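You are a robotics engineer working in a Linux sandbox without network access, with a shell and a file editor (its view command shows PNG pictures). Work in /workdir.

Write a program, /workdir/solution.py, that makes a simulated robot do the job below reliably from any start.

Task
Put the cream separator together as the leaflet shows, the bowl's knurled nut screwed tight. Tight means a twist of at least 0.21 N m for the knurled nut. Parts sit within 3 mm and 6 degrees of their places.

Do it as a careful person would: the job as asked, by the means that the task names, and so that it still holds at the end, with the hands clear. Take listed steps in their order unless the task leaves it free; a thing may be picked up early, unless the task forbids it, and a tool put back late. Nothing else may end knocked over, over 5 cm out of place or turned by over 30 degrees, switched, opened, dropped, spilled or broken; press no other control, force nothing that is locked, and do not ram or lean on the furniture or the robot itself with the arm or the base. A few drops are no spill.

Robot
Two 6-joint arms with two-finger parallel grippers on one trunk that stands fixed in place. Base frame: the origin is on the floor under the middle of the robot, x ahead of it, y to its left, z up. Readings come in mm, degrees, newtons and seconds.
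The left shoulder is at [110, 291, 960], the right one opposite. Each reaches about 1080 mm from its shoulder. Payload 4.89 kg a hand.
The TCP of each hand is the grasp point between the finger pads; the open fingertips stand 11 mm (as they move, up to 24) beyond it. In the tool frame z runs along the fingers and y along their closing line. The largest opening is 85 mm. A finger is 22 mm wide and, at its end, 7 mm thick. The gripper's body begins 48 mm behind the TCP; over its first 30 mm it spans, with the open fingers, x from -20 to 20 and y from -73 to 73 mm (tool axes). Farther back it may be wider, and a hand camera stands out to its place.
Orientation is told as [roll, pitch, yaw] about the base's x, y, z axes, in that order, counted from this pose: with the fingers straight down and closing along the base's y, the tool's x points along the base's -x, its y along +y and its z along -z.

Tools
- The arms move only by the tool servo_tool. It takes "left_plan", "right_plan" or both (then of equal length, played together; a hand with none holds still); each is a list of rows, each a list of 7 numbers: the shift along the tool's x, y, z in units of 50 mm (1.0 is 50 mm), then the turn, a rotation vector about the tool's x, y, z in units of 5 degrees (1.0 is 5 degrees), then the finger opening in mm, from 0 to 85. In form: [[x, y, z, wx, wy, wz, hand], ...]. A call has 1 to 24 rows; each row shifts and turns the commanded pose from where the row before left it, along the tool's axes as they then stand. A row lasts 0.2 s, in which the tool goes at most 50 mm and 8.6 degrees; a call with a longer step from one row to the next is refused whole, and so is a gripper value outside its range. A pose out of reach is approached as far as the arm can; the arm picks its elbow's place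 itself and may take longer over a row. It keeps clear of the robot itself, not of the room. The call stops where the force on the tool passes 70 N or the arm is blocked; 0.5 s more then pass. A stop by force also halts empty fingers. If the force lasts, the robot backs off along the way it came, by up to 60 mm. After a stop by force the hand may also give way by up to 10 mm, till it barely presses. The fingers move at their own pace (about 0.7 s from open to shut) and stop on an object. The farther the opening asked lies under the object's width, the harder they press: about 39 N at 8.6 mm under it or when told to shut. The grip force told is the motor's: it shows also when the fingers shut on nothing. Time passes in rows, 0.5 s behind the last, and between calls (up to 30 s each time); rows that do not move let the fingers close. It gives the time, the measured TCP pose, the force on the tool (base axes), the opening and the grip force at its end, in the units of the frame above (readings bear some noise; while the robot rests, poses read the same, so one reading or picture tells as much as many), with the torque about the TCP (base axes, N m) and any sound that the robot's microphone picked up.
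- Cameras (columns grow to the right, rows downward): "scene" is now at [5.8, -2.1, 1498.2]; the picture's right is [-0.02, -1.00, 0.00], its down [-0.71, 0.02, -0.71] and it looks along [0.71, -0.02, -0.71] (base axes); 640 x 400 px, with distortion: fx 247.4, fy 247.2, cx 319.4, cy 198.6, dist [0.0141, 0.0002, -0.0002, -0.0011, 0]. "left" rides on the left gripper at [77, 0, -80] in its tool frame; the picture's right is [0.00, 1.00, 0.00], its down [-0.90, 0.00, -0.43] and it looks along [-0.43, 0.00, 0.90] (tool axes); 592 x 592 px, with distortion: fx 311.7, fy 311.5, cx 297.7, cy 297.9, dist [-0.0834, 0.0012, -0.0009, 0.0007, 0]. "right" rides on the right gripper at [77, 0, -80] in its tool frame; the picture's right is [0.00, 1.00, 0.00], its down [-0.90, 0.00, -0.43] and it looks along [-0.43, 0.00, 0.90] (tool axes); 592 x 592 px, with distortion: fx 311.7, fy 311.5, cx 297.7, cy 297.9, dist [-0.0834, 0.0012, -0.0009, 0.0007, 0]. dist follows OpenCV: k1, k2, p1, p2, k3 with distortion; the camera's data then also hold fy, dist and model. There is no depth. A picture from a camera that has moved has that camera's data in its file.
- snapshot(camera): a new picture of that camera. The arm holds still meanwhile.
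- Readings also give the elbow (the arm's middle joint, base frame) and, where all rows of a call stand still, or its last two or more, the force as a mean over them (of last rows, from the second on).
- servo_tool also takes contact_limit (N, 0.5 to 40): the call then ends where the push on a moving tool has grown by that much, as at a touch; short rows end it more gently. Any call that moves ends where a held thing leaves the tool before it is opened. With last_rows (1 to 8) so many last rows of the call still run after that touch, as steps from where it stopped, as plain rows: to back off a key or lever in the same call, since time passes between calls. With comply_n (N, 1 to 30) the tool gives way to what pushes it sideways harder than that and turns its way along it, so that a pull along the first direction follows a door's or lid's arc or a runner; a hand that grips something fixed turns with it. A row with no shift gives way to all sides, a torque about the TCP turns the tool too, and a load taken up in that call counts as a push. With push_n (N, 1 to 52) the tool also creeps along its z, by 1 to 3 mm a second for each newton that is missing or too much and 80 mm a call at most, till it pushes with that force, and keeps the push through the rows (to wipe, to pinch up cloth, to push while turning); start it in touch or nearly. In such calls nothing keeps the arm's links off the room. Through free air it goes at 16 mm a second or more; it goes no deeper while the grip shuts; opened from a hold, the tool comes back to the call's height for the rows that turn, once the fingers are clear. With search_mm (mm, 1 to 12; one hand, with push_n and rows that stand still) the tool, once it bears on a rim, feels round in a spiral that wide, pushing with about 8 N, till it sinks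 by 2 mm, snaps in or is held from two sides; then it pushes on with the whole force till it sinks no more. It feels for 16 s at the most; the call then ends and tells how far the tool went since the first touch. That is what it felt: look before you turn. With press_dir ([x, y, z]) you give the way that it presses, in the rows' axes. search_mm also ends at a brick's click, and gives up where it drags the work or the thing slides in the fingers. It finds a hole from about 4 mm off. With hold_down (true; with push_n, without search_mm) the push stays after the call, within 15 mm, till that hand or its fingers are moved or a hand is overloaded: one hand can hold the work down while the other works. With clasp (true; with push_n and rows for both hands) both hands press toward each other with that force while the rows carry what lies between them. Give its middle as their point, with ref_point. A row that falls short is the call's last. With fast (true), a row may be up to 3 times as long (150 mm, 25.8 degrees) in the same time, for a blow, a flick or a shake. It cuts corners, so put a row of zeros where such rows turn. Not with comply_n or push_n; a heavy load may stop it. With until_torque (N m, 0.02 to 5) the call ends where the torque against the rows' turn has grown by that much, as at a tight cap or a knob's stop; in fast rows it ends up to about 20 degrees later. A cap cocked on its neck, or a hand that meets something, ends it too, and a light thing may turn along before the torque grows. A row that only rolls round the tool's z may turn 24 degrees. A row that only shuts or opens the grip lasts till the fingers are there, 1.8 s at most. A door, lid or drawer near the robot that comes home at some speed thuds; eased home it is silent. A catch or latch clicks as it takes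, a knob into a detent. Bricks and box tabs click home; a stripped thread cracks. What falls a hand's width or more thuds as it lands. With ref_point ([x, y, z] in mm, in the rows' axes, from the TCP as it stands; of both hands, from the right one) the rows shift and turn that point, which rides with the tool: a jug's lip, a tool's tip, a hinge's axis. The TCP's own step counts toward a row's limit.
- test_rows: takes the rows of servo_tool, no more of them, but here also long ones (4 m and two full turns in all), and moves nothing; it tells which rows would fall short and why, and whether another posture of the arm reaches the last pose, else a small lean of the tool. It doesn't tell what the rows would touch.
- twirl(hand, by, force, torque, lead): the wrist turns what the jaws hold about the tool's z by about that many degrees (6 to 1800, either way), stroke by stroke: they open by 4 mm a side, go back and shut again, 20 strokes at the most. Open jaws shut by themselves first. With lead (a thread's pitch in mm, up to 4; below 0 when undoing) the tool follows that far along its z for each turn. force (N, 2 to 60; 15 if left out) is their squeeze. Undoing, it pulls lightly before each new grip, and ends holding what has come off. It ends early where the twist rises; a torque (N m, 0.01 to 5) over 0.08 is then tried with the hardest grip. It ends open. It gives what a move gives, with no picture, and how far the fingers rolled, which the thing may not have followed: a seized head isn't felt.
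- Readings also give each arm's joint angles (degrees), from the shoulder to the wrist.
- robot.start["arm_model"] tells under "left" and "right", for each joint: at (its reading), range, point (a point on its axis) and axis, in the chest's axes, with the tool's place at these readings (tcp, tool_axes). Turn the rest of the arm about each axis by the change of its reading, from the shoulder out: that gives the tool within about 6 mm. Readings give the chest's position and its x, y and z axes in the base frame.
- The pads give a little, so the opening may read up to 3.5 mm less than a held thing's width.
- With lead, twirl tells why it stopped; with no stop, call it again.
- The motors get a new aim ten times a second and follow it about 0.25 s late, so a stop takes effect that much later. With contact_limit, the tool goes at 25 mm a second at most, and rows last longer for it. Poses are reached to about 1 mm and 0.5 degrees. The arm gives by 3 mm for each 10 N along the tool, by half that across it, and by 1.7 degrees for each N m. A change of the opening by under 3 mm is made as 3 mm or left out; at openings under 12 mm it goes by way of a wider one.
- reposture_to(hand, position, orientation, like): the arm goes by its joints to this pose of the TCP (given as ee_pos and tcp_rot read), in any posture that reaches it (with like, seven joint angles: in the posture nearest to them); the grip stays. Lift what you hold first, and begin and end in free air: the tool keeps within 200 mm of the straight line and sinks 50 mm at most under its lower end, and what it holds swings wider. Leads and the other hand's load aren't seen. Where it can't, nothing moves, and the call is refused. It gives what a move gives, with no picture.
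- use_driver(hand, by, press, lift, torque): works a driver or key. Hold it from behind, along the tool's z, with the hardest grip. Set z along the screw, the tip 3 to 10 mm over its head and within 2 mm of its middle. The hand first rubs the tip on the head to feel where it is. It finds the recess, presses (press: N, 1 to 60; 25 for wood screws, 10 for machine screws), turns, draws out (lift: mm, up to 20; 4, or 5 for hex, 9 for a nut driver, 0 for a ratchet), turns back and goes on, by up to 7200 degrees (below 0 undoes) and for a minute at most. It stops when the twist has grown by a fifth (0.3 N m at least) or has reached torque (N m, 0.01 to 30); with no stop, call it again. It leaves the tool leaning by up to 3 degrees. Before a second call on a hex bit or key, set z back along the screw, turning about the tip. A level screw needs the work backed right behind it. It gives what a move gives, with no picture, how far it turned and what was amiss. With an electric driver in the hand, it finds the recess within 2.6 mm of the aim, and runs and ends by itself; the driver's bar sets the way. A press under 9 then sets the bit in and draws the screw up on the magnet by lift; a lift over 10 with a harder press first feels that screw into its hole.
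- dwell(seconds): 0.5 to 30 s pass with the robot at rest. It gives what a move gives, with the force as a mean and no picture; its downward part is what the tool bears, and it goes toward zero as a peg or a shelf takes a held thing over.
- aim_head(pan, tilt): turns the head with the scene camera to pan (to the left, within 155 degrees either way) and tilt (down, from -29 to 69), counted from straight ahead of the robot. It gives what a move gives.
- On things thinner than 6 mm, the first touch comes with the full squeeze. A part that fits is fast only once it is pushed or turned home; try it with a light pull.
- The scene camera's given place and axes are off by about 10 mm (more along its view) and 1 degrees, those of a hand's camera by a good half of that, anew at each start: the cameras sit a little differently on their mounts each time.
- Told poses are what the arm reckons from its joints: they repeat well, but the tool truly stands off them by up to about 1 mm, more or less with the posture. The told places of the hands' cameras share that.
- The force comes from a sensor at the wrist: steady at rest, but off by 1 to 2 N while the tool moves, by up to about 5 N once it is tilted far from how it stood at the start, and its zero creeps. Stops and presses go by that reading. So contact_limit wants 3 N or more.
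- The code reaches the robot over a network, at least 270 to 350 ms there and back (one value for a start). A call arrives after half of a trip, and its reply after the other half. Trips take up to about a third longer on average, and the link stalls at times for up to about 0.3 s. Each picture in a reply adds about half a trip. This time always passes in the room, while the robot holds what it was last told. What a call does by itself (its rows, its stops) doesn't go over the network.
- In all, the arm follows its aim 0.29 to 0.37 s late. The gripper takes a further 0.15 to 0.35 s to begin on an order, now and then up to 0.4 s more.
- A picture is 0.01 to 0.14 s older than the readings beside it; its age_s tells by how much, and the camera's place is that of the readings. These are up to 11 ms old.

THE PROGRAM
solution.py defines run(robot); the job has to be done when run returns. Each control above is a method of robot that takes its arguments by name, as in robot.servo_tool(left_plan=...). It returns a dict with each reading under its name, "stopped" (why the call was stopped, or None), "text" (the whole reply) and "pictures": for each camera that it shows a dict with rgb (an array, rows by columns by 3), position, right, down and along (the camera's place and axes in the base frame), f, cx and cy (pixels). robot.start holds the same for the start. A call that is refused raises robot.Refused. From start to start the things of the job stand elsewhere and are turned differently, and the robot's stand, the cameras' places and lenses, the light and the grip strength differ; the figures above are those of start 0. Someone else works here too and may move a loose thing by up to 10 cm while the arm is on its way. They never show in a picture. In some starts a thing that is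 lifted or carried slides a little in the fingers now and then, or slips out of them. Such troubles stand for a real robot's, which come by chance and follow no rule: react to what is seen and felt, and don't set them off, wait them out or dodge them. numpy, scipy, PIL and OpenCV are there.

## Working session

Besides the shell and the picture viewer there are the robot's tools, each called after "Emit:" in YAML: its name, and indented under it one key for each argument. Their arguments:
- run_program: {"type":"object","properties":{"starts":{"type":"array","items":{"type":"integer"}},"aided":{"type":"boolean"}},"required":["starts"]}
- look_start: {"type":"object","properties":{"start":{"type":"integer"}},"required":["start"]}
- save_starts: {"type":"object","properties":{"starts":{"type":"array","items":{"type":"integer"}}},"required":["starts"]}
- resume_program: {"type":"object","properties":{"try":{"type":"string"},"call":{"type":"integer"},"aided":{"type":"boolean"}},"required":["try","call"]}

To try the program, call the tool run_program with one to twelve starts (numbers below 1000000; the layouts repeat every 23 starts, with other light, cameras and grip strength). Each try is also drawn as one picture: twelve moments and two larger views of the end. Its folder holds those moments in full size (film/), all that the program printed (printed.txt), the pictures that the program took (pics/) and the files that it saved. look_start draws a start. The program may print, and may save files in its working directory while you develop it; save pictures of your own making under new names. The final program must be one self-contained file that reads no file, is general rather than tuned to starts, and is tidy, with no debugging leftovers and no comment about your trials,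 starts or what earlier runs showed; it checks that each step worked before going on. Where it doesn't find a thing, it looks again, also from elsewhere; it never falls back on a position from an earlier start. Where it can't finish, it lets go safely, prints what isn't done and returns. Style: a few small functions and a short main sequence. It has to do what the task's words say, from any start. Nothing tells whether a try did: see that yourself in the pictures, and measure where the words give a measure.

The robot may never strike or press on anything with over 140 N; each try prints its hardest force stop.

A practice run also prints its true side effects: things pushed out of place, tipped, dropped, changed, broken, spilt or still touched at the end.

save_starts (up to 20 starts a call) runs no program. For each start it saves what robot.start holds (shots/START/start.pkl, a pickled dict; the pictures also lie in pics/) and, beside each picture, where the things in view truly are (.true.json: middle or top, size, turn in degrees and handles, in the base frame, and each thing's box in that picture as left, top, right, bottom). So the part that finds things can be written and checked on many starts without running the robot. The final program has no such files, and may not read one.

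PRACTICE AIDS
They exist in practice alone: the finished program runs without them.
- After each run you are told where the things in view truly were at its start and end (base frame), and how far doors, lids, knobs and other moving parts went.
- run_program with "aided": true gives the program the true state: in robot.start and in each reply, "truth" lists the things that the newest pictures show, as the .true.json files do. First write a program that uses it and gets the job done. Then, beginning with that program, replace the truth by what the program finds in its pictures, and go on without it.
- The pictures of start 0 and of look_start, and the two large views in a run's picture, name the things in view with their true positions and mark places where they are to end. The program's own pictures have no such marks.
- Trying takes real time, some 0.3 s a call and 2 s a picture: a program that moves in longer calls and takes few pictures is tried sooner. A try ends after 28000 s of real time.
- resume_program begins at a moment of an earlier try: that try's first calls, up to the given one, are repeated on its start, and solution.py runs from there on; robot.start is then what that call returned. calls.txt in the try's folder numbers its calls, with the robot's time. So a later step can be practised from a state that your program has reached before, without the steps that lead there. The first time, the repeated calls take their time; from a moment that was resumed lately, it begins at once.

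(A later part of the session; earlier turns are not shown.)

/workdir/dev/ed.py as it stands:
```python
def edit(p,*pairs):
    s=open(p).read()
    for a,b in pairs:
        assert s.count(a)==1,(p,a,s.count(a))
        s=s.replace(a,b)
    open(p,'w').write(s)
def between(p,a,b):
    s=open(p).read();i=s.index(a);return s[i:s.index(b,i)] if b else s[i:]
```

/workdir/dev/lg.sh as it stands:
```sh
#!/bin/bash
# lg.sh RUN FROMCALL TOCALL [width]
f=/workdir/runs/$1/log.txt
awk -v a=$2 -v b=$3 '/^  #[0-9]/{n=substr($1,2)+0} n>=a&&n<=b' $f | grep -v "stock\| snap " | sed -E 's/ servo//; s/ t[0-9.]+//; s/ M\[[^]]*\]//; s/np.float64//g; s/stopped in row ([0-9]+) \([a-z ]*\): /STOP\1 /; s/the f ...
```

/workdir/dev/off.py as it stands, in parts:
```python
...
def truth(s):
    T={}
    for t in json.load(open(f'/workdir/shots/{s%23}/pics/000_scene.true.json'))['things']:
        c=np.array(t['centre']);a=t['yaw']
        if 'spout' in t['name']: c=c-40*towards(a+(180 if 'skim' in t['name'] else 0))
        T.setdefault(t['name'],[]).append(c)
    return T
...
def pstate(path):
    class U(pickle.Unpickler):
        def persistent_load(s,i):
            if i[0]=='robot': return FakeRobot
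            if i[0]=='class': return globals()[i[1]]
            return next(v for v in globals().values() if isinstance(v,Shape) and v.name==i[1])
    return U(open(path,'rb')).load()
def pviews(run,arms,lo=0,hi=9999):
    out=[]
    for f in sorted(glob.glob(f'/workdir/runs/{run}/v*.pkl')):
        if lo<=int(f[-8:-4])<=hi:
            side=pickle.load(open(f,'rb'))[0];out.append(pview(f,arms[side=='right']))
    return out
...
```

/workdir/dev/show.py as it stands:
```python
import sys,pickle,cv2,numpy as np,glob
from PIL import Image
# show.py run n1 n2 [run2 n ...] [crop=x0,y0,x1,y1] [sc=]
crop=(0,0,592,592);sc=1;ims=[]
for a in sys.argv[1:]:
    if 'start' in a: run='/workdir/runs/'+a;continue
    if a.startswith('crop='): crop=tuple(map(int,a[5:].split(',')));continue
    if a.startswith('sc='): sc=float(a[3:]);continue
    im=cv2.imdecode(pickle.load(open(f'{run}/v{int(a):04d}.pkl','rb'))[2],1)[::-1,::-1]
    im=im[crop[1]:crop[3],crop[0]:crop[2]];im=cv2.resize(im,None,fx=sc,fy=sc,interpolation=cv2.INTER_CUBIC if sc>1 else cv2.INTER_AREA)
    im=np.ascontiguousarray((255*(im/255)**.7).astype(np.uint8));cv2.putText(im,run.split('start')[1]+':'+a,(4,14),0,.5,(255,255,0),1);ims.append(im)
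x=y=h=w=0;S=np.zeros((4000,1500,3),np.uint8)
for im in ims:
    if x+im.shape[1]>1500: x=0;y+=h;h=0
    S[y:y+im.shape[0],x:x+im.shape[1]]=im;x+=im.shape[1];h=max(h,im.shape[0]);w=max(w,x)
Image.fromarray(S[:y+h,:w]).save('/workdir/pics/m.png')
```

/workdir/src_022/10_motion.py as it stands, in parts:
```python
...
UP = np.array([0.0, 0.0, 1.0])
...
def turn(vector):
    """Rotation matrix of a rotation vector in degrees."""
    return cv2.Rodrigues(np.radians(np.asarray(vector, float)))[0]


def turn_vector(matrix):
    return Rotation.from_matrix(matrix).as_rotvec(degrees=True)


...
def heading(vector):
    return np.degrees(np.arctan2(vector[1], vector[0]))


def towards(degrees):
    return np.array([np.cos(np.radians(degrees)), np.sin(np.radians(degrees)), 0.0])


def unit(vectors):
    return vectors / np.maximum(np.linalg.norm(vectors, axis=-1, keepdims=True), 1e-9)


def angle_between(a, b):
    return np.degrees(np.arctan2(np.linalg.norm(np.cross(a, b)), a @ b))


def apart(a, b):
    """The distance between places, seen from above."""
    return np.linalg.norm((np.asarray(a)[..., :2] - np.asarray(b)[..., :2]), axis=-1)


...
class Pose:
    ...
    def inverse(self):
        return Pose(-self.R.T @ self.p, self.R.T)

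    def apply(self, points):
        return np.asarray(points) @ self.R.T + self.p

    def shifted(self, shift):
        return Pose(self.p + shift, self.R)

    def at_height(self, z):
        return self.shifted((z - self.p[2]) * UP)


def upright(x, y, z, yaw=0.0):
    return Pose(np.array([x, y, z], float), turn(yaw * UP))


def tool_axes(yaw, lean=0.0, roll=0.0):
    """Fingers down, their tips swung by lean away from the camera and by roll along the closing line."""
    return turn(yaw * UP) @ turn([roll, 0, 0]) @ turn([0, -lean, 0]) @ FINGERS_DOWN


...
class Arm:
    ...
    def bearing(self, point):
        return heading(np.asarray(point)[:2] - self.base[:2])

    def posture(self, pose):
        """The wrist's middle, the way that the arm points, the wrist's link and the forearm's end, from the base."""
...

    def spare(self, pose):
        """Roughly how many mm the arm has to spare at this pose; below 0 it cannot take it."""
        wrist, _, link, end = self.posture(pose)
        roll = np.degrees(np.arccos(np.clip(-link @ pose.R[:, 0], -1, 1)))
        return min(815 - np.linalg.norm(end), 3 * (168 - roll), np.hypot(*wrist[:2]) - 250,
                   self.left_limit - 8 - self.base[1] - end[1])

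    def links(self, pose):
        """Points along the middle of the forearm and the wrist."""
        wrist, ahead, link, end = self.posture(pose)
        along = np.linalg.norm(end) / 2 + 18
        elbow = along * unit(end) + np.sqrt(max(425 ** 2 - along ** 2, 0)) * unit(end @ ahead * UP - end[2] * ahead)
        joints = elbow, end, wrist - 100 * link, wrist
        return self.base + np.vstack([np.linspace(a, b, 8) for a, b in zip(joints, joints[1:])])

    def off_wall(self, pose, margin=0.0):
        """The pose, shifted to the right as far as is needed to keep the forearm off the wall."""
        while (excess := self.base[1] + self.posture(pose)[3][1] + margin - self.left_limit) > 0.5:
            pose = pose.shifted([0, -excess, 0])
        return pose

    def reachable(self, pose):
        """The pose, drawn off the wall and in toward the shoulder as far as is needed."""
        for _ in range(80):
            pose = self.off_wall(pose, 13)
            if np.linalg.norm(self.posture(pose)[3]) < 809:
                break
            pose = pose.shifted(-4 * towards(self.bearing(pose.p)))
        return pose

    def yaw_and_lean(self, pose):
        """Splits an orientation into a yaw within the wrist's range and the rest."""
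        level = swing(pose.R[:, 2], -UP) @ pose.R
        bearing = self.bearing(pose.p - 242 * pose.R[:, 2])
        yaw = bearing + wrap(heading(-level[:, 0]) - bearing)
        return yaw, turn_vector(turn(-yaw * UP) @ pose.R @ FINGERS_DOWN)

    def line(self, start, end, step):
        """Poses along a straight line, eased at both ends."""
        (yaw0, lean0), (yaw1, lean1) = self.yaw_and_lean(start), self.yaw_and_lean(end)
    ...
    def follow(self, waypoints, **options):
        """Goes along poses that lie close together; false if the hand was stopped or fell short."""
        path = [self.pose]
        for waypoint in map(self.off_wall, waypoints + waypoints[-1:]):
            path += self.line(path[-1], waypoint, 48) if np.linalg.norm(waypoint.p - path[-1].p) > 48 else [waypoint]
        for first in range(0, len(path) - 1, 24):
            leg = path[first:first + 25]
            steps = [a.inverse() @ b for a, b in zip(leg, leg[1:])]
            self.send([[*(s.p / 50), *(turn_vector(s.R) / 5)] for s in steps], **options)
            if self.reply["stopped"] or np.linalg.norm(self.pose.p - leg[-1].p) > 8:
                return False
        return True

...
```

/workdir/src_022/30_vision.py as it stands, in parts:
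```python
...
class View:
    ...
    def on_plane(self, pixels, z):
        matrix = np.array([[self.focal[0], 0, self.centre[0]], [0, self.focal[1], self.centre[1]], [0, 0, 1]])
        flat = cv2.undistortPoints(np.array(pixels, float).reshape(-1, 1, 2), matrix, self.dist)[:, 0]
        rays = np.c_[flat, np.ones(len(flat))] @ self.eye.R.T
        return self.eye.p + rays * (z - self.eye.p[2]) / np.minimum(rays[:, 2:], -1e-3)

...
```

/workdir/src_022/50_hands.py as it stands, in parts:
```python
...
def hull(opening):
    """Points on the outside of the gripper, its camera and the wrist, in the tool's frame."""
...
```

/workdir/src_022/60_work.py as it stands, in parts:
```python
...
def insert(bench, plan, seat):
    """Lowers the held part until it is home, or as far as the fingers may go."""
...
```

View /workdir/start0/pics/000_scene.png

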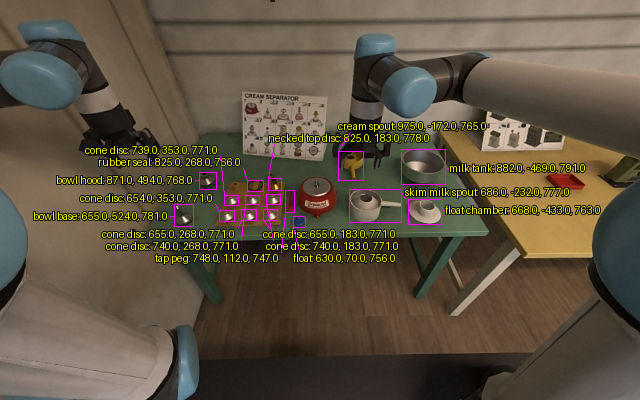

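```bash
cd /workdir/dev && python3 - <<'EOF'
from off import *
for s in range(23):
    T=truth(s);P=np.array(T.get('cone disc',[])+T.get('necked top disc',[])+T.get('rubber seal',[]))
    st=[b-a for a in P for b in P if abs(apart(a,b)-85)<5]
    yaw=np.degrees(np.angle(sum(np.exp(4j*np.radians(heading(d))) for d in st)))/4
    L=P@turn(yaw*UP);c=(L.min(0)+L.max(0))/2
    print(s,len(P),round(yaw,1),(turn(yaw*UP)@c)[:2].round(),'seal',(L[-1]-c)[:2].round(),'top',(L[-2]-c)[:2].round(),np.abs((L-c)[:,:2]-85*np.round((L-c)[:,:2]/85)).max().round(1))
EOF
cd .. ; dev/lg.sh 022_start4 80 135 150 | head -60; ls runs/022_start4/v*.pkl | head -40 | tr '\n' ' '
```

```text
0 8 0.1 [740. 268.] seal [85. -0.] top [ 85. -85.] 0.4
1 8 -2.0 [723. 361.] seal [85.  0.] top [ 85. -85.] 0.1
2 8 2.7 [829. 239.] seal [85.  0.] top [ 85. -85.] 0.5
3 8 3.8 [781. 243.] seal [85. -0.] top [ 85. -85.] 0.5
4 8 -3.3 [728. 195.] seal [85. -0.] top [ 85. -85.] 0.5
5 8 2.8 [744. 202.] seal [85. -0.] top [ 85. -85.] 0.7
6 8 -1.7 [773. 232.] seal [85.  0.] top [ 85. -85.] 0.5
7 8 -0.5 [781. 325.] seal [85.  1.] top [ 85. -84.] 0.7
8 8 -3.6 [740. 161.] seal [85. -1.] top [ 85. -85.] 0.6
9 8 -3.0 [736. 254.] seal [85.  0.] top [ 85. -85.] 0.6
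10 8 1.2 [779. 270.] seal [85. -0.] top [ 85. -85.] 0.4
11 8 -0.7 [751. 256.] seal [85.  0.] top [ 85. -85.] 0.0
12 8 -1.3 [817. 166.] seal [85.  0.] top [ 85. -85.] 0.0
13 8 5.5 [731. 276.] seal [85.  0.] top [ 85. -85.] 0.5
14 8 2.9 [792. 248.] seal [85. -0.] top [ 85. -85.] 0.5
15 8 5.2 [725. 304.] seal [85.  0.] top [ 85. -85.] 0.6
16 8 -10.6 [873. 165.] seal [85. -0.] top [ 85. -85.] 0.4
17 8 4.7 [772. 356.] seal [85.  0.] top [ 85. -85.] 0.5
18 8 5.6 [776. 285.] seal [85. -0.] top [ 85. -85.] 0.5
19 8 2.4 [717. 241.] seal [85.  0.] top [ 85. -85.] 0.3
20 8 0.3 [785. 234.] seal [85.  0.] top [ 85. -85.] 0.4
21 8 2.6 [777. 245.] seal [85.  0.] top [ 85. -85.] 0.7
22 8 0.7 [717. 264.] seal [85.  0.] top [ 85. -85.] 0.0
  #80 l [819.5,225.2,822.1] [-15.0,0.2,-9.9] F[-1.0,-0.6,2.9] w15.1 g0.0   
  #81 l [820.4,226.3,784.9] [-14.9,-0.3,-9.9] F[-0.7,0.1,2.4] w15.1 g0.1 {cl: 5}  
  #82 l [820.5,226.3,785.0] [-14.9,-0.3,-9.9] F[-0.7,0.1,2.7] w6.8 g31.1   
  #83 l [820.4,226.2,815.2] [-14.9,-0.2,-9.9] F[-1.1,-0.2,1.8] w6.8 g31.0   
hold rubber seal [0.9  0.9  2.02] [-2.24  1.88  1.64] 0.78 1.0 0.78
  #85 l [809.9,181.1,856.4] [-14.9,-0.1,-14.0] F[-0.6,0.5,2.3] w6.8 g30.8   
  #86 l [791.8,87.9,954.7] [-14.8,-0.3,-21.3] F[-0.7,0.5,2.3] w30.1 g0.0   
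DROP rubber seal 0.63 [779.07  54.47 937.65]
  #87 l [791.9,87.9,954.6] [-14.9,-0.3,-21.3] F[-0.6,0.1,2.4] w0.0 g25.7   
MISHAP the hand lost its load or did not get through
  #88 l [791.3,88.2,1014.9] [-14.9,-0.3,-21.3] F[-0.3,0.1,2.1] w0.0 g26.2   
  #89 l [791.4,88.2,1014.8] [-14.9,-0.3,-21.3] F[-0.2,0.5,1.9] w85.1 g0.1   
  #90 r [499.7,-479.4,1100.8] [-0.1,0.0,0.1] F[-0.8,0.7,0.1] w85.1 g0.0   
  #91 l [791.7,69.9,878.9] [-0.1,-15.1,-127.1] F[-1.0,-0.1,2.2] w85.1 g0.1   
  #93 l [760.5,63.9,923.8] [-0.3,-15.2,-26.7] F[0.4,-0.3,0.3] w85.1 g0.0   
  #95 l [772.9,34.9,924.1] [-0.1,-15.2,73.1] F[0.0,0.8,0.1] w85.1 g0.2   
  strays [([660.0,120.0,746.0],3),([670.0,118.0,761.0],4),([770.0,127.0,798.0],3),([780.0,120.0,815.0],4),([805.0,152.0,766.0],148)]
  #97 l [807.0,141.1,889.5] [0.1,-14.9,-78.8] F[0.2,-0.2,2.1] w85.1 g0.2   
  #98 l [815.9,170.3,877.9] [-0.1,-14.9,-119.8] F[-0.8,-0.1,2.6] w85.1 g0.1   
  #100 l [785.4,158.5,878.6] [-0.1,-14.9,-19.6] F[1.4,0.7,0.8] w85.1 g0.1   
  #102 l [801.3,132.8,878.3] [-0.1,-15.0,80.3] F[-0.2,1.0,0.2] w85.1 g0.1   
  strays [([741.0,125.0,753.0],14),([803.0,147.0,767.0],150),([668.0,202.0,752.0],13)]
  locate [(165,(0.77)),(167,(0.77)),(16,(0.48)),(19,(0.44)),(10,(0.43)),(5,(0.41)),(164,(0.41)),(25,(0.37))]
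located rubber seal [801.27 149.81 773.72] 165 [801.19 150.31 775.65] 0.77 0.0 1.0
  locate [(171,(0.3)),(174,(0.29)),(4,(0.28)),(153,(0.25)),(21,(0.25)),(17,(0.24)),(30,(0.23)),(16,(0.22))]
located rubber seal [725.49 111.35 760.76] 171 [725.76 111.54 762.73] 0.3 0.0 1.0
  #104 l [501.0,478.7,1060.0] [-0.1,0.2,-0.1] F[0.1,0.4,0.9] w85.1 g0.0   
  #105 l [659.1,457.3,1060.6] [0.0,-0.1,-0.1] F[0.2,-0.6,1.1] w85.1 g0.1   
  #107 l [878.3,429.1,1059.5] [0.0,-20.2,0.1] F[1.1,0.5,-0.5] w85.1 g0.1   
  #109 l [788.7,129.1,1060.2] [0.0,-4.7,0.2] F[0.2,0.7,1.1] w85.1 g0.0   
  #111 l [501.3,479.3,1059.9] [0.1,-0.1,-0.4] F[0.6,0.7,1.0] w85.1 g0.1   
  #112 r [658.8,-410.7,1059.6] [-0.1,0.1,0.1] F[-1.1,0.1,0.7] w85.1 g0.3   
  #114 r [879.1,-372.0,1060.6] [0.1,-20.1,0.0] F[-1.0,0.9,1.1] w85.1 g0.0   
  #116 r [789.1,-71.1,1060.2] [0.1,-5.0,-0.2] F[-1.6,0.9,0.9] w85.1 g0.0   
  #118 r [500.8,-480.2,1060.7] [0.1,-0.1,0.0] F[-1.2,0.6,0.5] w85.1 g0.0   
  strays [([731.0,-427.0,754.0],16),([760.0,-233.0,750.0],3),([739.0,-192.0,775.0],29),([1015.0,-192.0,756.0],22),([810.0,20.0,758.0],3),([666.0,129.0
  #119 r [500.1,-480.2,1099.9] [0.1,0.0,0.0] F[-1.0,0.4,0.4] w85.1 g0.0   
  #120 l [812.0,167.6,878.6] [0.1,-15.1,-119.8] F[-0.5,1.2,2.0] w85.1 g0.0   
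  #122 l [781.5,155.9,878.3] [0.3,-14.9,-20.3] F[0.5,0.6,1.2] w85.1 g0.1   
  #124 l [796.8,127.8,888.4] [-0.2,-14.9,79.8] F[0.7,0.7,0.0] w85.1 g0.0   
  strays [([739.0,127.0,753.0],16),([803.0,147.0,768.0],155),([670.0,202.0,754.0],11)]
  locate [(167,(0.77)),(14,(0.77)),(165,(0.76)),(17,(0.62)),(153,(0.41)),(8,(0.39)),(23,(0.34)),(158,(0.34))]
located rubber seal [801.07 149.62 773.42] 167 [800.98 150.06 775.37] 0.77 0.0 1.0
  locate [(168,(0.28)),(152,(0.27)),(8,(0.26)),(23,(0.24)),(10,(0.24)),(159,(0.23)),(20,(0.23)),(26,(0.23))]
located rubber seal [725.81 111.32 760.46] 168 [726.16 111.51 762.42] 0.28 0.0 1.0
  #126 l [500.7,478.5,1100.1] [0.0,0.2,0.1] F[0.2,0.2,0.7] w85.1 g0.0   
  #127 r [735.1,-172.1,921.5] [-0.3,-15.3,-81.0] F[-0.7,0.5,0.5] w85.1 g0.0   
  #129 r [719.4,-198.5,918.5] [-0.1,-15.1,18.2] F[-1.9,1.6,1.3] w85.1 g0.0   
  #131 r [749.8,-210.7,882.4] [0.1,-15.1,118.5] F[-1.2,1.1,1.1] w85.1 g0.2   
  strays [([704.0,-409.0,757.0],35)]
  #133 r [720.5,-333.1,882.8] [0.3,-15.2,-30.0] F[-1.1,1.2,0.4] w85.1 g0.1   
  #134 r [707.3,-389.1,882.7] [0.1,-15.2,-98.8] F[-0.7,0.5,0.8] w85.1 g0.0   
runs/022_start4/v0003.pkl runs/022_start4/v0005.pkl runs/022_start4/v0007.pkl runs/022_start4/v0009.pkl runs/022_start4/v0011.pkl runs/022_start4/v0013.pkl runs/022_start4/v0015.pkl runs/022_start4/v0017.pkl runs/022_start4/v0021.pkl runs/022_start4/v0023.pkl runs/022_start4/v0025.pkl runs/022_start4/v0027.pkl runs/022_start4/v0029.pkl runs/022_start4/v0031.pkl runs/022_start4/v0033.pkl runs/022_start4/v0037.pkl runs/022_start4/v0042.pkl runs/022_start4/v0050.pkl runs/022_start4/v0052.pkl runs/022_start4/v0054.pkl runs/022_start4/v0057.pkl runs/022_start4/v0059.pkl runs/022_start4/v0061.pkl runs/022_start4/v0063.pkl runs/022_start4/v0068.pkl runs/022_start4/v0070.pkl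 runs/022_start4/v0077.pkl runs/022_start4/v0079.pkl runs/022_start4/v0084.pkl runs/022_start4/v0092.pkl runs/022_start4/v0094.pkl runs/022_start4/v0096.pkl runs/022_start4/v0099.pkl runs/022_start4/v0101.pkl runs/022_start4/v0103.pkl runs/022_start4/v0106.pkl runs/022_start4/v0108.pkl runs/022_start4/v0110.pkl runs/022_start4/v0113.pkl runs/022_start4/v0115.pkl 
```

```bash
cd /workdir && python3 dev/show.py sc=1.2 022_start4 99 103 && python3 dev/lint.py
```

```text
unused globals {'AllRound', 'run'}
unused methods set() unused attrs {'force', 'moment'}
long [] lines 1729
big [('hunt', 23), ('pick', 25), ('true_pipe', 23), ('screw_nut', 25)]
```

View /workdir/pics/m.png

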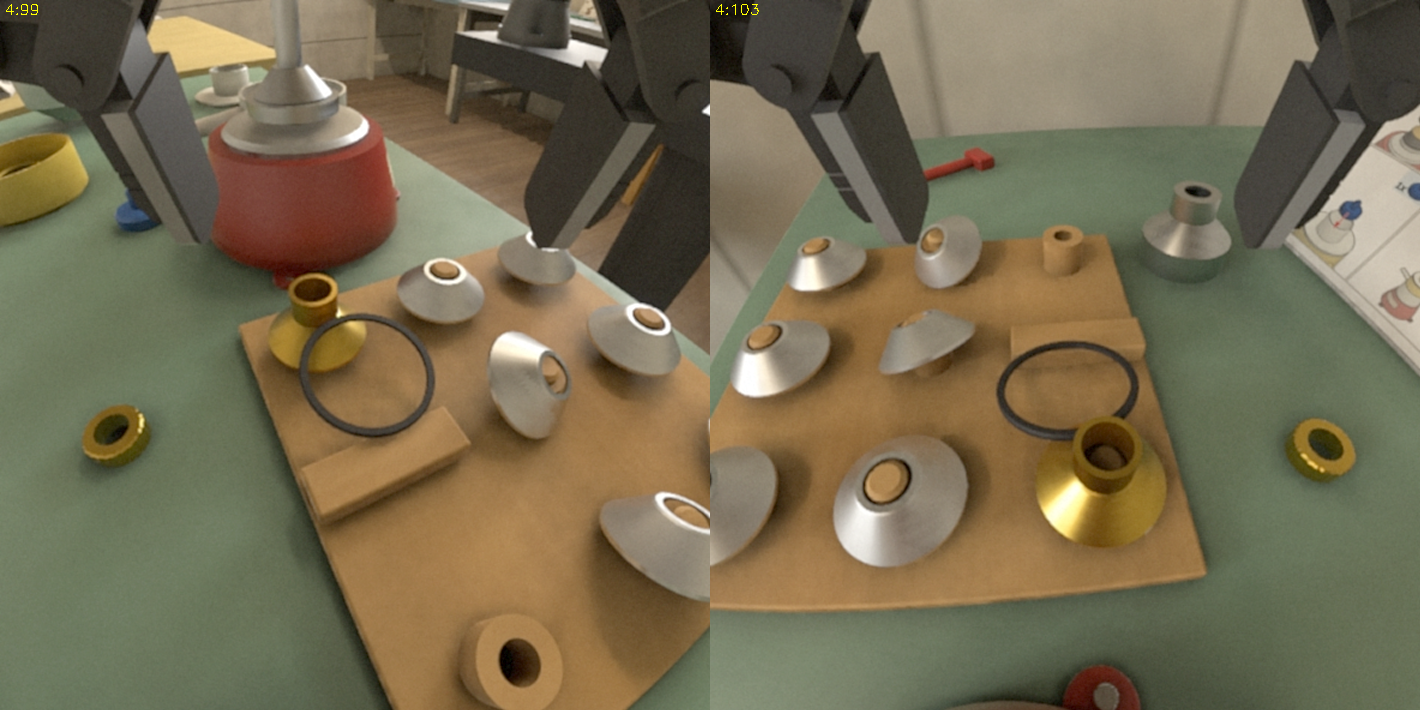

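```bash
cd /workdir && python3 - <<'EOF'
import sys; sys.path.insert(0,'dev')
from ed import *
p='src/10_motion.py'
edit(p,
(between(p,'    def spare(self, pose):','    def links(self'),
'''    def outward(self, pose):
        """By how many degrees the fingers lean out of the arm's plane; too far out, the hand meets the forearm."""
        return np.degrees(np.arcsin(pose.R[:, 2] @ np.cross(UP, self.posture(pose)[1]) * self.sign))

    def spare(self, pose):
        """Roughly how many mm the arm has to spare at this pose; below 0 it cannot take it."""
        wrist, _, link, end = self.posture(pose)
        return min(815 - np.linalg.norm(end), 3 * (168 - angle_between(-link, pose.R[:, 0])), np.hypot(*wrist[:2]) - 250,
                   3 * (56 - abs(self.outward(pose) + 7)), self.left_limit - 8 - self.base[1] - end[1])

'''),
(between(p,'    def reachable(self, pose):','    def yaw_and_lean'),
'''    def reachable(self, pose):
        """The pose, drawn off the wall, in toward the shoulder and into the arm's plane as far as is needed."""
        for _ in range(120):
            pose = self.off_wall(pose, 13)
            _, ahead, _, end = self.posture(pose)
            if abs(lean := self.outward(pose) + 7) > 56:
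                pose = Pose(pose.p, turn(unit(np.cross(pose.R[:, 2], np.cross(ahead, UP))) * self.sign * np.sign(lean)) @ pose.R)
            elif np.linalg.norm(end) > 809:
                pose = pose.shifted(-4 * towards(self.bearing(pose.p)))
            else:
                break
        return pose

    def column(self, pose, start, end):
        """Poses over a place from one height to another, drawn in as far as the arm's reach asks."""
        return [self.reachable(pose.at_height(z)) for z in np.linspace(start, end, int(abs(end - start) / 42) + 2)]

'''),
('''            path += self.line(path[-1], waypoint, 48) if np.linalg.norm(waypoint.p - path[-1].p) > 48 else [waypoint]
''','''            step = path[-1].inverse() @ waypoint
            parts = int(max(np.linalg.norm(step.p) / 48, np.linalg.norm(turn_vector(step.R)) / 8.3)) + 1
            path += [path[-1] @ Pose(step.p * s, turn(turn_vector(step.R) * s)) for s in np.linspace(0, 1, parts + 1)[1:]]
'''))
EOF
python3 - <<'EOF'
import numpy as np
a=np.linspace(0,1,3)[1:];print(a)
EOF
```

```text
[0.5 1. ]
```

```bash
cd /workdir && python3 - <<'EOF'
import sys; sys.path.insert(0,'dev')
from ed import *
p='src/10_motion.py'
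edit(p,
(between(p,'    def outward(self, pose):','    def links(self'),
'''    def sway(self, pose):
        """How many degrees more the fingers may lean out of the arm's plane; outward, the hand nears the forearm."""
        outward = np.degrees(np.arcsin(pose.R[:, 2] @ np.cross(UP, self.posture(pose)[1]) * self.sign))
        return min(49 - outward, 63 + outward)

    def spare(self, pose):
        """Roughly how many mm the arm has to spare at this pose; below 0 it cannot take it."""
        wrist, _, link, end = self.posture(pose)
        return min(815 - np.linalg.norm(end), 3 * (168 - angle_between(-link, pose.R[:, 0])), 3 * self.sway(pose),
                   np.hypot(*wrist[:2]) - 250, self.left_limit - 8 - self.base[1] - end[1])

'''),
(between(p,'    def reachable(self, pose):','    def column'),
'''    def reachable(self, pose):
        """The pose, drawn off the wall, set more upright and drawn in toward the shoulder as far as is needed."""
        for _ in range(120):
            pose = self.off_wall(pose, 13)
            if self.sway(pose) < 0:
                pose = Pose(pose.p, turn(unit(np.cross(UP, pose.R[:, 2]))) @ pose.R)
            elif np.linalg.norm(self.posture(pose)[3]) > 809:
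                pose = pose.shifted(-4 * towards(self.bearing(pose.p)))
            else:
                break
        return pose

'''))
EOF
cd dev; python3 - <<'EOF'
from off import *
import timeit
a=Arm(FakeRobot,'left');a.left_limit=2000
P=Pose(np.array([880.6,454.2,811]),tool_axes(-90.7,-69.6));Q=a.reachable(P);print(a.sway(P),a.sway(Q),a.yaw_and_lean(Q),Q.p)
for f in ('a.spare(P)','a.posture(P)','a.links(P)','np.cross(UP,P.p)','angle_between(UP,P.p)','turn(UP)','unit(UP)','hull(50)'): print(f,timeit.timeit(f,globals=globals(),number=1000)*1000,'us')
EOF
```

```text
-20.334429475561635 0.4005270903041165 (np.float64(-90.7), array([ 0. , 48.6, -0. ])) [880.6 454.2 811. ]
a.spare(P) 92.68426599737722 us
a.posture(P) 22.158665997267235 us
a.links(P) 70.58635100111132 us
np.cross(UP,P.p) 17.0763319983962 us
angle_between(UP,P.p) 21.707106003304943 us
turn(UP) 6.2013040005695075 us
unit(UP) 4.246794000209775 us
hull(50) 102.79111300042132 us
```

```bash
cd /workdir/dev && python3 - <<'EOF'
from off import *
S=sorted(glob.glob('../runs/022_start4/state_*'));arms,bench,_=pstate(S[0])
v99,_,v103=pviews('022_start4',arms,99,103)
B=upright(728,195,0,-3.3)
def px(x,y): return (591-x/1.2,591-y/1.2)
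for v,pts,z in((v99,[(443,409),(470,443),(319,518),(302,470)],764),(v103,[(1011-710,326),(1138-710,319),(1144-710,345),(1011-710,351)],764),(v103,[(1205-710,573),(1105-710,236)],750),(v99,[(240,326)],750),(v99,[(520,660),(478,650),(562,668)],772),(v99,[(520,660)],782),(v103,[(1062-710,236)],772),(v103,[(1062-710,236)],782)):
    print(z,B.inverse().apply(v.on_plane([px(*p) for p in pts],z))[:,:2].round().tolist())
EOF
```

```text
764 [[50.0, -10.0], [49.0, 11.0], [124.0, 11.0], [123.0, -11.0]]
764 [[49.0, 10.0], [124.0, 8.0], [122.0, -12.0], [49.0, -10.0]]
750 [[124.0, -125.0], [125.0, 120.0]]
750 [[124.0, -123.0]]
772 [[85.0, 84.0], [95.0, 75.0], [74.0, 93.0]]
782 [[88.0, 83.0]]
772 [[86.0, 88.0]]
782 [[85.0, 73.0]]
```

```bash
cd /workdir && cat dev/tr.py; for r in 10 13 14 22 9; do echo == $r; python3 - <<EOF
import json
T=[json.loads(l) for l in open('runs/022_start$r/truth.txt')]
last={}
for n,ts in T:
    for t in ts:
        if t[0] in('skim milk spout','cream spout','float chamber','milk tank','float') and t[1][2]>840:
            k=(tuple(t[1]),t[2],t[3])
            if last.get(t[0])!=k and (t[0] not in last or abs(last[t[0]][0][2]-t[1][2])<6): print(n,t[0][:6],*k,end=' | ')
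            last[t[0]]=k
print()
EOF
grep "  pipe" runs/022_start$r/log.txt | tail -n 4 | tr '\n' ';'; echo; done | cut -c1-1300
```

```text
import sys,json
run,a,b=sys.argv[1],int(sys.argv[2]),int(sys.argv[3]);last={}
for l in open(f'/workdir/runs/{run}/truth.txt'):
    n,T=json.loads(l)
    if a<=n<=b:
        o=[]
        for k in sys.argv[4:]:
            v=[([round(x) for x in t[1]],t[2],t[3]) for t in T if k in t[0]]
            if v and v!=last.get(k): o.append((k,v));last[k]=v
        if o: print(n,*o)
== 10
82 skim m (803.0, 39.0, 962.0) 3 -96.0 | 104 skim m (799.0, 39.0, 854.0) 0 -90.0 | 135 cream  (795.0, -42.0, 951.0) 1 -95.0 | 158 skim m (800.0, 39.0, 854.0) 0 -90.0 | 158 cream  (800.0, -40.0, 898.0) 0 -90.0 | 190 float  (801.0, 0.0, 957.0) 0 128.0 | 197 cream  (800.0, -39.0, 898.0) 0 -90.0 | 225 float (800.0, -1.0, 991.0) 1 -107.0 | 233 cream  (800.0, -40.0, 898.0) 0 -90.0 | 264 milk t (801.0, 0.0, 1026.0) 0 78.0 | 
  pipe skim milk spout 89.9 by -0.0 0.92;  pipe cream spout -89.9 by -3.6 0.8;  pipe skim milk spout 89.8 by -0.5 0.94;  pipe cream spout -93.5 by 3.3 0.84;
== 13
79 skim m (751.0, 88.0, 964.0) 1 -91.0 | 121 cream  (749.0, 8.0, 951.0) 0 -91.0 | 165 float  (747.0, 49.0, 958.0) 0 -38.0 | 209 float (751.0, 51.0, 990.0) 1 -42.0 | 218 float  (751.0, 49.0, 939.0) 0 -38.0 | 248 milk t (749.0, 48.0, 1024.0) 0 -17.0 | 257 float  (750.0, 48.0, 939.0) 0 -38.0 | 276 milk t (751.0, 49.0, 1002.0) 0 -18.0 | 283 cream  (748.0, 9.0, 898.0) 0 -92.0 | 283 float  (750.0, 50.0, 939.0) 0 -38.0 | 283 float (750.0, 50.0, 943.0) 0 -43.0 | 283 milk t (751.0, 50.0, 1002.0) 0 -18.0 | 291 cream  (748.0, 11.0, 898.0) 0 -93.0 | 291 float  (750.0, 51.0, 939.0) 0 -37.0 | 291 float (750.0, 52.0, 943.0) 0 -42.0 | 291 milk t (750.0, 52.0, 1002.0) 0 -18.0 | 301 skim m (750.0, 89.0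, 854.0) 0 -93.0 | 301 cream  (744.0, 9.0, 898.0) 0 -94.0 | 301 float  (746.0, 48.0, 939.0) 0 -38.0 | 301 float (746.0, 49.0, 943.0) 0 -41.0 | 398 float  (746.0, 48.0, 939.0) 0 -37.0 | 
  pipe cream spout 0.0 by -39.0 0.9;  pipe cream spout -39.0 by 0.8 0.58;  pipe skim milk spout 88.8 by -0.1 0.93;  pipe cream spout -89.8 by -2.5 0.87;
== 14
68 skim m (750.0, 39.0, 965.0) 1 -90.0 | 115 cream  (749.0, -42.0, 952.0) 0 -91.0 | 123 skim m (751.0, 39.0, 854.0) 0 -90.0 | 138 float  (750.0, -1.0, 958.0) 0 51.0 | 177 float (749.0, -1.0, 990.0) 2 -150.0 | 197 milk t (750.0, -1.0, 1025.0) 0 -142.0 | 232 milk t (750.0, -1.0, 1002.0) 0 -142.0 | 
  pipe cream spout 0.0 by -166.0 0.89;  pipe cream spout -166.0 by -0.2 0.87;  pipe skim milk spout 90.1 by 0.1 0.82;  pipe cream spout -90.0 by -1.3 0.85;
== 22
108 skim m (750.0, 40.0, 964.0) 0 -89.0 | 149 cream  (751.0, -41.0, 952.0) 1 -90.0 | 173 float  (747.0, 1.0, 957.0) 0 43.0 | 212 float (750.0, 2.0, 989.0) 1 -73.0 | 221 float  (749.0, 0.0, 939.0) 0 42.0 | 313 milk t (750.0, 1.0, 1027.0) 0 -111.0 | 321 float  (750.0, 0.0, 939.0) 0 42.0 | 350 milk t (750.0, 0.0, 1002.0) 0 -112.0 | 
  pipe cream spout 0.0 by -13.8 0.92;  pipe cream spout -13.8 by 0.2 0.92;  pipe skim milk spout 91.7 by -0.0 0.53;  pipe cream spout -89.8 by -0.6 0.77;
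== 9
64 skim m (750.0, 39.0, 964.0) 1 -90.0 | 90 cream  (748.0, -39.0, 951.0) 0 -94.0 | 113 cream  (751.0, -40.0, 898.0) 0 -90.0 | 144 float  (751.0, 0.0, 958.0) 0 -153.0 | 160 float (750.0, -1.0, 991.0) 2 136.0 | 179 milk t (748.0, -1.0, 1025.0) 0 -43.0 | 
  pipe skim milk spout 90.4 by 0.0 0.74;  pipe cream spout -90.0 by -4.6 0.7;  pipe skim milk spout 90.5 by -0.0 0.91;  pipe cream spout -94.6 by 4.7 0.85;
```

```bash
cd /workdir && cat runs/021_start*/log.txt runs/022_start*/log.txt | grep "^  guide" | sed -E 's/\[.*\]//' | awk '{k=$2" "$3; m=$(NF-1); s=$NF; A[k]=A[k]" "m"/"s} END{for(k in A) print k, A[k]}' | python3 -c "
import sys
for l in sys.stdin:
    w=l.split();v=sorted(tuple(map(float,x.split('/'))) for x in w if '/' in x);print([x for x in w if '/' not in x],len(v),v[:8],v[len(v)//2])
" | grep -v "^\['housing', '0" | head -20;  cat runs/021_start*/log.txt runs/022_start*/log.txt | grep "^sits" | sed -E 's/\[.*\]//' | python3 -c "
import sys,collections
D=collections.defaultdict(list)
for l in sys.stdin:
    w=l.split();D[' '.join(w[1:-3])].append(tuple(map(float,w[-3:])))
for k,v in D.items(): v.sort();print(k,len(v),v[:5],v[len(v)//2])
"; cat runs/021_start*/log.txt runs/022_start*/log.txt | grep "^hold" | sed -E 's/\[.*\]//' | python3 -c "
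import sys,collections
D=collections.defaultdict(list)
for l in sys.stdin:
    w=l.split();D[' '.join(w[1:-3])].append(tuple(map(float,w[-3:])))
for k,v in D.items(): v.sort();print('H',k,len(v),v[:4],v[len(v)//2])
"
```

```text
['skim', 'milk'] 17 [(0.7, 0.4), (0.7, 0.4), (0.71, 0.42), (0.75, 0.41), (0.77, 0.4), (0.81, 0.34), (0.83, 0.41), (0.85, 0.4)] (0.88, 0.4)
['milk', 'tank'] 16 [(0.03, 0.93), (0.03, 0.93), (0.04, 0.93), (0.04, 0.95), (0.14, 0.91), (0.18, 0.94), (0.19, 0.93), (0.34, 0.94)] (0.48, 0.95)
['cream', 'spout'] 14 [(0.0, 0.0), (0.0, 0.0), (0.0, 0.0), (0.0, 0.0), (0.0, 0.0), (0.76, 0.13), (0.8, 0.07), (0.82, 0.18)] (0.82, 0.18)
['float', 'chamber'] 27 [(0.24, 0.79), (0.61, 0.79), (0.7, 0.8), (0.73, 0.8), (0.74, 0.8), (0.75, 0.78), (0.79, 0.76), (0.85, 0.78)] (0.88, 0.12)
bowl base 0 10 [(0.74, 1.0, 1.0), (0.81, 0.95, 1.0), (0.81, 1.0, 1.0), (0.82, 0.95, 1.0), (0.83, 1.0, 1.0)] (0.84, 1.0, 1.0)
rubber seal 0 10 [(0.58, 1.0, 0.87), (0.62, 1.0, 0.89), (0.67, 1.0, 0.87), (0.68, 1.0, 0.87), (0.68, 1.0, 0.88)] (0.71, 1.0, 0.88)
cone disc 0 59 [(0.72, 1.0, 0.76), (0.72, 1.0, 0.77), (0.76, 1.0, 0.76), (0.78, 1.0, 0.74), (0.78, 1.0, 0.77)] (0.89, 1.0, 0.76)
necked top disc 0 9 [(0.7, 0.78, 0.85), (0.75, 0.9, 0.84), (0.76, 1.0, 0.82), (0.77, 1.0, 0.84), (0.78, 0.78, 0.84)] (0.78, 0.78, 0.84)
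bowl hood 0 9 [(0.72, 1.0, 0.91), (0.73, 1.0, 0.91), (0.78, 1.0, 0.92), (0.79, 0.94, 0.91), (0.79, 1.0, 0.91)] (0.79, 1.0, 0.91)
knurled nut 0 9 [(0.64, 1.0, 1.0), (0.73, 1.0, 1.0), (0.76, 1.0, 1.0), (0.79, 1.0, 1.0), (0.84, 1.0, 1.0)] (0.84, 1.0, 1.0)
skim milk spout 0.2 1 [(0.89, 0.92, 0.95)] (0.89, 0.92, 0.95)
cream spout 1.0 1 [(0.8, 0.96, 0.9)] (0.8, 0.96, 0.9)
float chamber 0 9 [(0.84, 1.0, 1.0), (0.87, 1.0, 1.0), (0.87, 1.0, 1.0), (0.89, 1.0, 1.0), (0.91, 1.0, 1.0)] (0.91, 1.0, 1.0)
float 0 9 [(0.53, 0.86, 0.56), (0.58, 0.88, 0.55), (0.64, 1.0, 0.42), (0.64, 1.0, 0.76), (0.69, 0.8, 0.64)] (0.69, 0.8, 0.64)
milk tank 0 8 [(0.88, 1.0, 0.88), (0.89, 1.0, 0.95), (0.9, 1.0, 0.9), (0.92, 1.0, 0.94), (0.95, 1.0, 0.87)] (0.95, 1.0, 0.87)
tap peg -0.8 1 [(0.69, 0.57, 1.0)] (0.69, 0.57, 1.0)
skim milk spout -0.1 1 [(0.91, 0.92, 0.93)] (0.91, 0.92, 0.93)
cream spout -4.1 1 [(0.82, 1.0, 0.85)] (0.82, 1.0, 0.85)
tap peg 0.6 2 [(0.69, 0.55, 0.99), (0.73, 0.65, 1.0)] (0.73, 0.65, 1.0)
skim milk spout 0.3 1 [(0.94, 0.91, 0.95)] (0.94, 0.91, 0.95)
cream spout -2.1 2 [(0.81, 0.95, 0.9), (0.84, 0.91, 0.84)] (0.84, 0.91, 0.84)
skim milk spout 1.2 1 [(0.94, 0.96, 0.96)] (0.94, 0.96, 0.96)
cream spout 2.9 1 [(0.82, 1.0, 0.9)] (0.82, 1.0, 0.9)
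skim milk spout -0.3 2 [(0.92, 0.91, 0.95), (0.93, 0.91, 0.93)] (0.93, 0.91, 0.93)
cream spout 10.1 1 [(0.85, 0.95, 0.85)] (0.85, 0.95, 0.85)
cream spout 1.9 1 [(0.78, 0.9, 0.81)] (0.78, 0.9, 0.81)
tap peg -0.2 1 [(0.7, 0.55, 0.99)] (0.7, 0.55, 0.99)
skim milk spout 0.4 1 [(0.92, 0.91, 0.94)] (0.92, 0.91, 0.94)
cream spout -4.8 1 [(0.78, 0.63, 0.96)] (0.78, 0.63, 0.96)
cream spout 1.8 1 [(0.77, 0.96, 0.9)] (0.77, 0.96, 0.9)
tap peg -0.1 1 [(0.68, 0.6, 1.0)] (0.68, 0.6, 1.0)
cream spout -0.2 1 [(0.85, 0.74, 0.9)] (0.85, 0.74, 0.9)
skim milk spout 3.3 1 [(0.92, 0.91, 0.93)] (0.92, 0.91, 0.93)
cream spout 0.7 1 [(0.84, 0.95, 0.88)] (0.84, 0.95, 0.88)
tap peg -1.0 1 [(0.68, 0.6, 1.0)] (0.68, 0.6, 1.0)
skim milk spout -0.4 1 [(0.93, 0.96, 0.97)] (0.93, 0.96, 0.97)
tap peg 0.5 1 [(0.68, 0.57, 0.99)] (0.68, 0.57, 0.99)
bowl base 5 [(0.77, 1.0, 1.0), (0.79, 0.95, 1.0), (0.81, 1.0, 1.0), (0.85, 0.95, 1.0), (0.89, 1.0, 1.0)] (0.81, 1.0, 1.0)
cone disc 8 [(0.77, 1.0, 0.77), (0.88, 1.0, 0.74), (0.9, 1.0, 0.78), (0.91, 1.0, 0.75), (0.93, 1.0, 0.76)] (0.93, 1.0, 0.76)
bowl hood 4 [(0.71, 1.0, 0.88), (0.72, 1.0, 0.91), (0.74, 1.0, 0.91), (0.82, 0.95, 0.91)] (0.74, 1.0, 0.91)
knurled nut 6 [(0.01, 0.0, 1.0), (0.01, 0.0, 1.0), (0.02, 0.0, 1.0), (0.81, 1.0, 1.0), (0.84, 1.0, 1.0)] (0.81, 1.0, 1.0)
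skim milk spout 32 [(0.04, 0.29, 1.0), (0.05, 0.28, 1.0), (0.05, 0.31, 1.0), (0.05, 0.31, 1.0), (0.05, 0.32, 1.0)] (0.07, 0.25, 0.97)
cream spout 5 [(0.77, 0.83, 0.95), (0.85, 0.96, 0.9), (0.87, 0.95, 0.9), (0.88, 0.95, 0.85), (0.89, 0.95, 0.82)] (0.87, 0.95, 0.9)
float chamber 5 [(0.9, 1.0, 1.0), (0.91, 1.0, 1.0), (0.91, 1.0, 1.0), (0.94, 1.0, 1.0), (0.95, 1.0, 1.0)] (0.91, 1.0, 1.0)
float 5 [(0.5, 1.0, 0.54), (0.56, 0.82, 0.66), (0.61, 0.86, 0.57), (0.73, 1.0, 0.72), (0.75, 1.0, 0.77)] (0.61, 0.86, 0.57)
milk tank 5 [(0.86, 1.0, 0.94), (0.87, 1.0, 0.86), (0.89, 1.0, 0.88), (0.9, 1.0, 0.86), (0.93, 1.0, 0.95)] (0.89, 1.0, 0.88)
rubber seal 3 [(0.53, 1.0, 0.87), (0.66, 1.0, 0.88), (0.75, 0.9, 0.89)] (0.66, 1.0, 0.88)
tap peg 29 [(0.05, 0.0, 1.0), (0.07, 0.0, 1.0), (0.08, 0.0, 1.0), (0.09, 0.0, 1.0), (0.09, 0.0, 1.0)] (0.14, 0.0, 1.0)
necked top disc 3 [(0.77, 0.78, 0.79), (0.77, 0.8, 0.85), (0.83, 0.67, 0.81)] (0.77, 0.8, 0.85)
H bowl base 36 [(0.38, 0.71, 1.0), (0.75, 1.0, 0.68), (0.76, 1.0, 0.62), (0.76, 1.0, 0.66)] (0.82, 1.0, 0.68)
H rubber seal 30 [(0.66, 1.0, 0.74), (0.67, 1.0, 0.74), (0.67, 1.0, 0.74), (0.68, 1.0, 0.79)] (0.74, 1.0, 0.69)
H cone disc 144 [(0.63, 1.0, 0.63), (0.63, 1.0, 0.67), (0.64, 1.0, 0.56), (0.64, 1.0, 0.73)] (0.8, 1.0, 0.62)
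H necked top disc 27 [(0.64, 0.8, 0.74), (0.67, 0.75, 0.67), (0.68, 1.0, 0.75), (0.7, 0.75, 0.67)] (0.77, 0.75, 0.72)
H bowl hood 33 [(0.79, 1.0, 0.79), (0.81, 1.0, 0.78), (0.82, 1.0, 0.66), (0.83, 1.0, 0.79)] (0.92, 1.0, 0.8)
H knurled nut 31 [(0.44, 1.0, 0.9), (0.48, 1.0, 0.93), (0.5, 1.0, 0.88), (0.52, 1.0, 0.88)] (0.63, 1.0, 0.87)
H skim milk spout 33 [(0.72, 1.0, 0.43), (0.73, 1.0, 0.48), (0.74, 1.0, 0.48), (0.75, 1.0, 0.47)] (0.8, 1.0, 0.48)
H cream spout 42 [(0.43, 0.2, 0.42), (0.55, 0.82, 0.45), (0.57, 0.8, 0.44), (0.57, 0.83, 0.49)] (0.65, 0.83, 0.42)
H float chamber 32 [(0.75, 1.0, 0.63), (0.76, 1.0, 0.6), (0.76, 1.0, 0.6), (0.76, 1.0, 0.62)] (0.83, 1.0, 0.6)
H float 32 [(0.47, 1.0, 0.78), (0.49, 0.8, 0.78), (0.6, 1.0, 0.72), (0.6, 1.0, 0.75)] (0.74, 0.75, 0.68)
H milk tank 29 [(0.77, 1.0, 0.48), (0.78, 1.0, 0.49), (0.8, 1.0, 0.55), (0.83, 1.0, 0.46)] (0.88, 1.0, 0.49)
H tap peg 72 [(0.0, 0.0, 0.0), (0.0, 0.0, 0.0), (0.52, 0.86, 0.88), (0.54, 0.74, 0.87)] (0.9, 0.82, 0.73)
```

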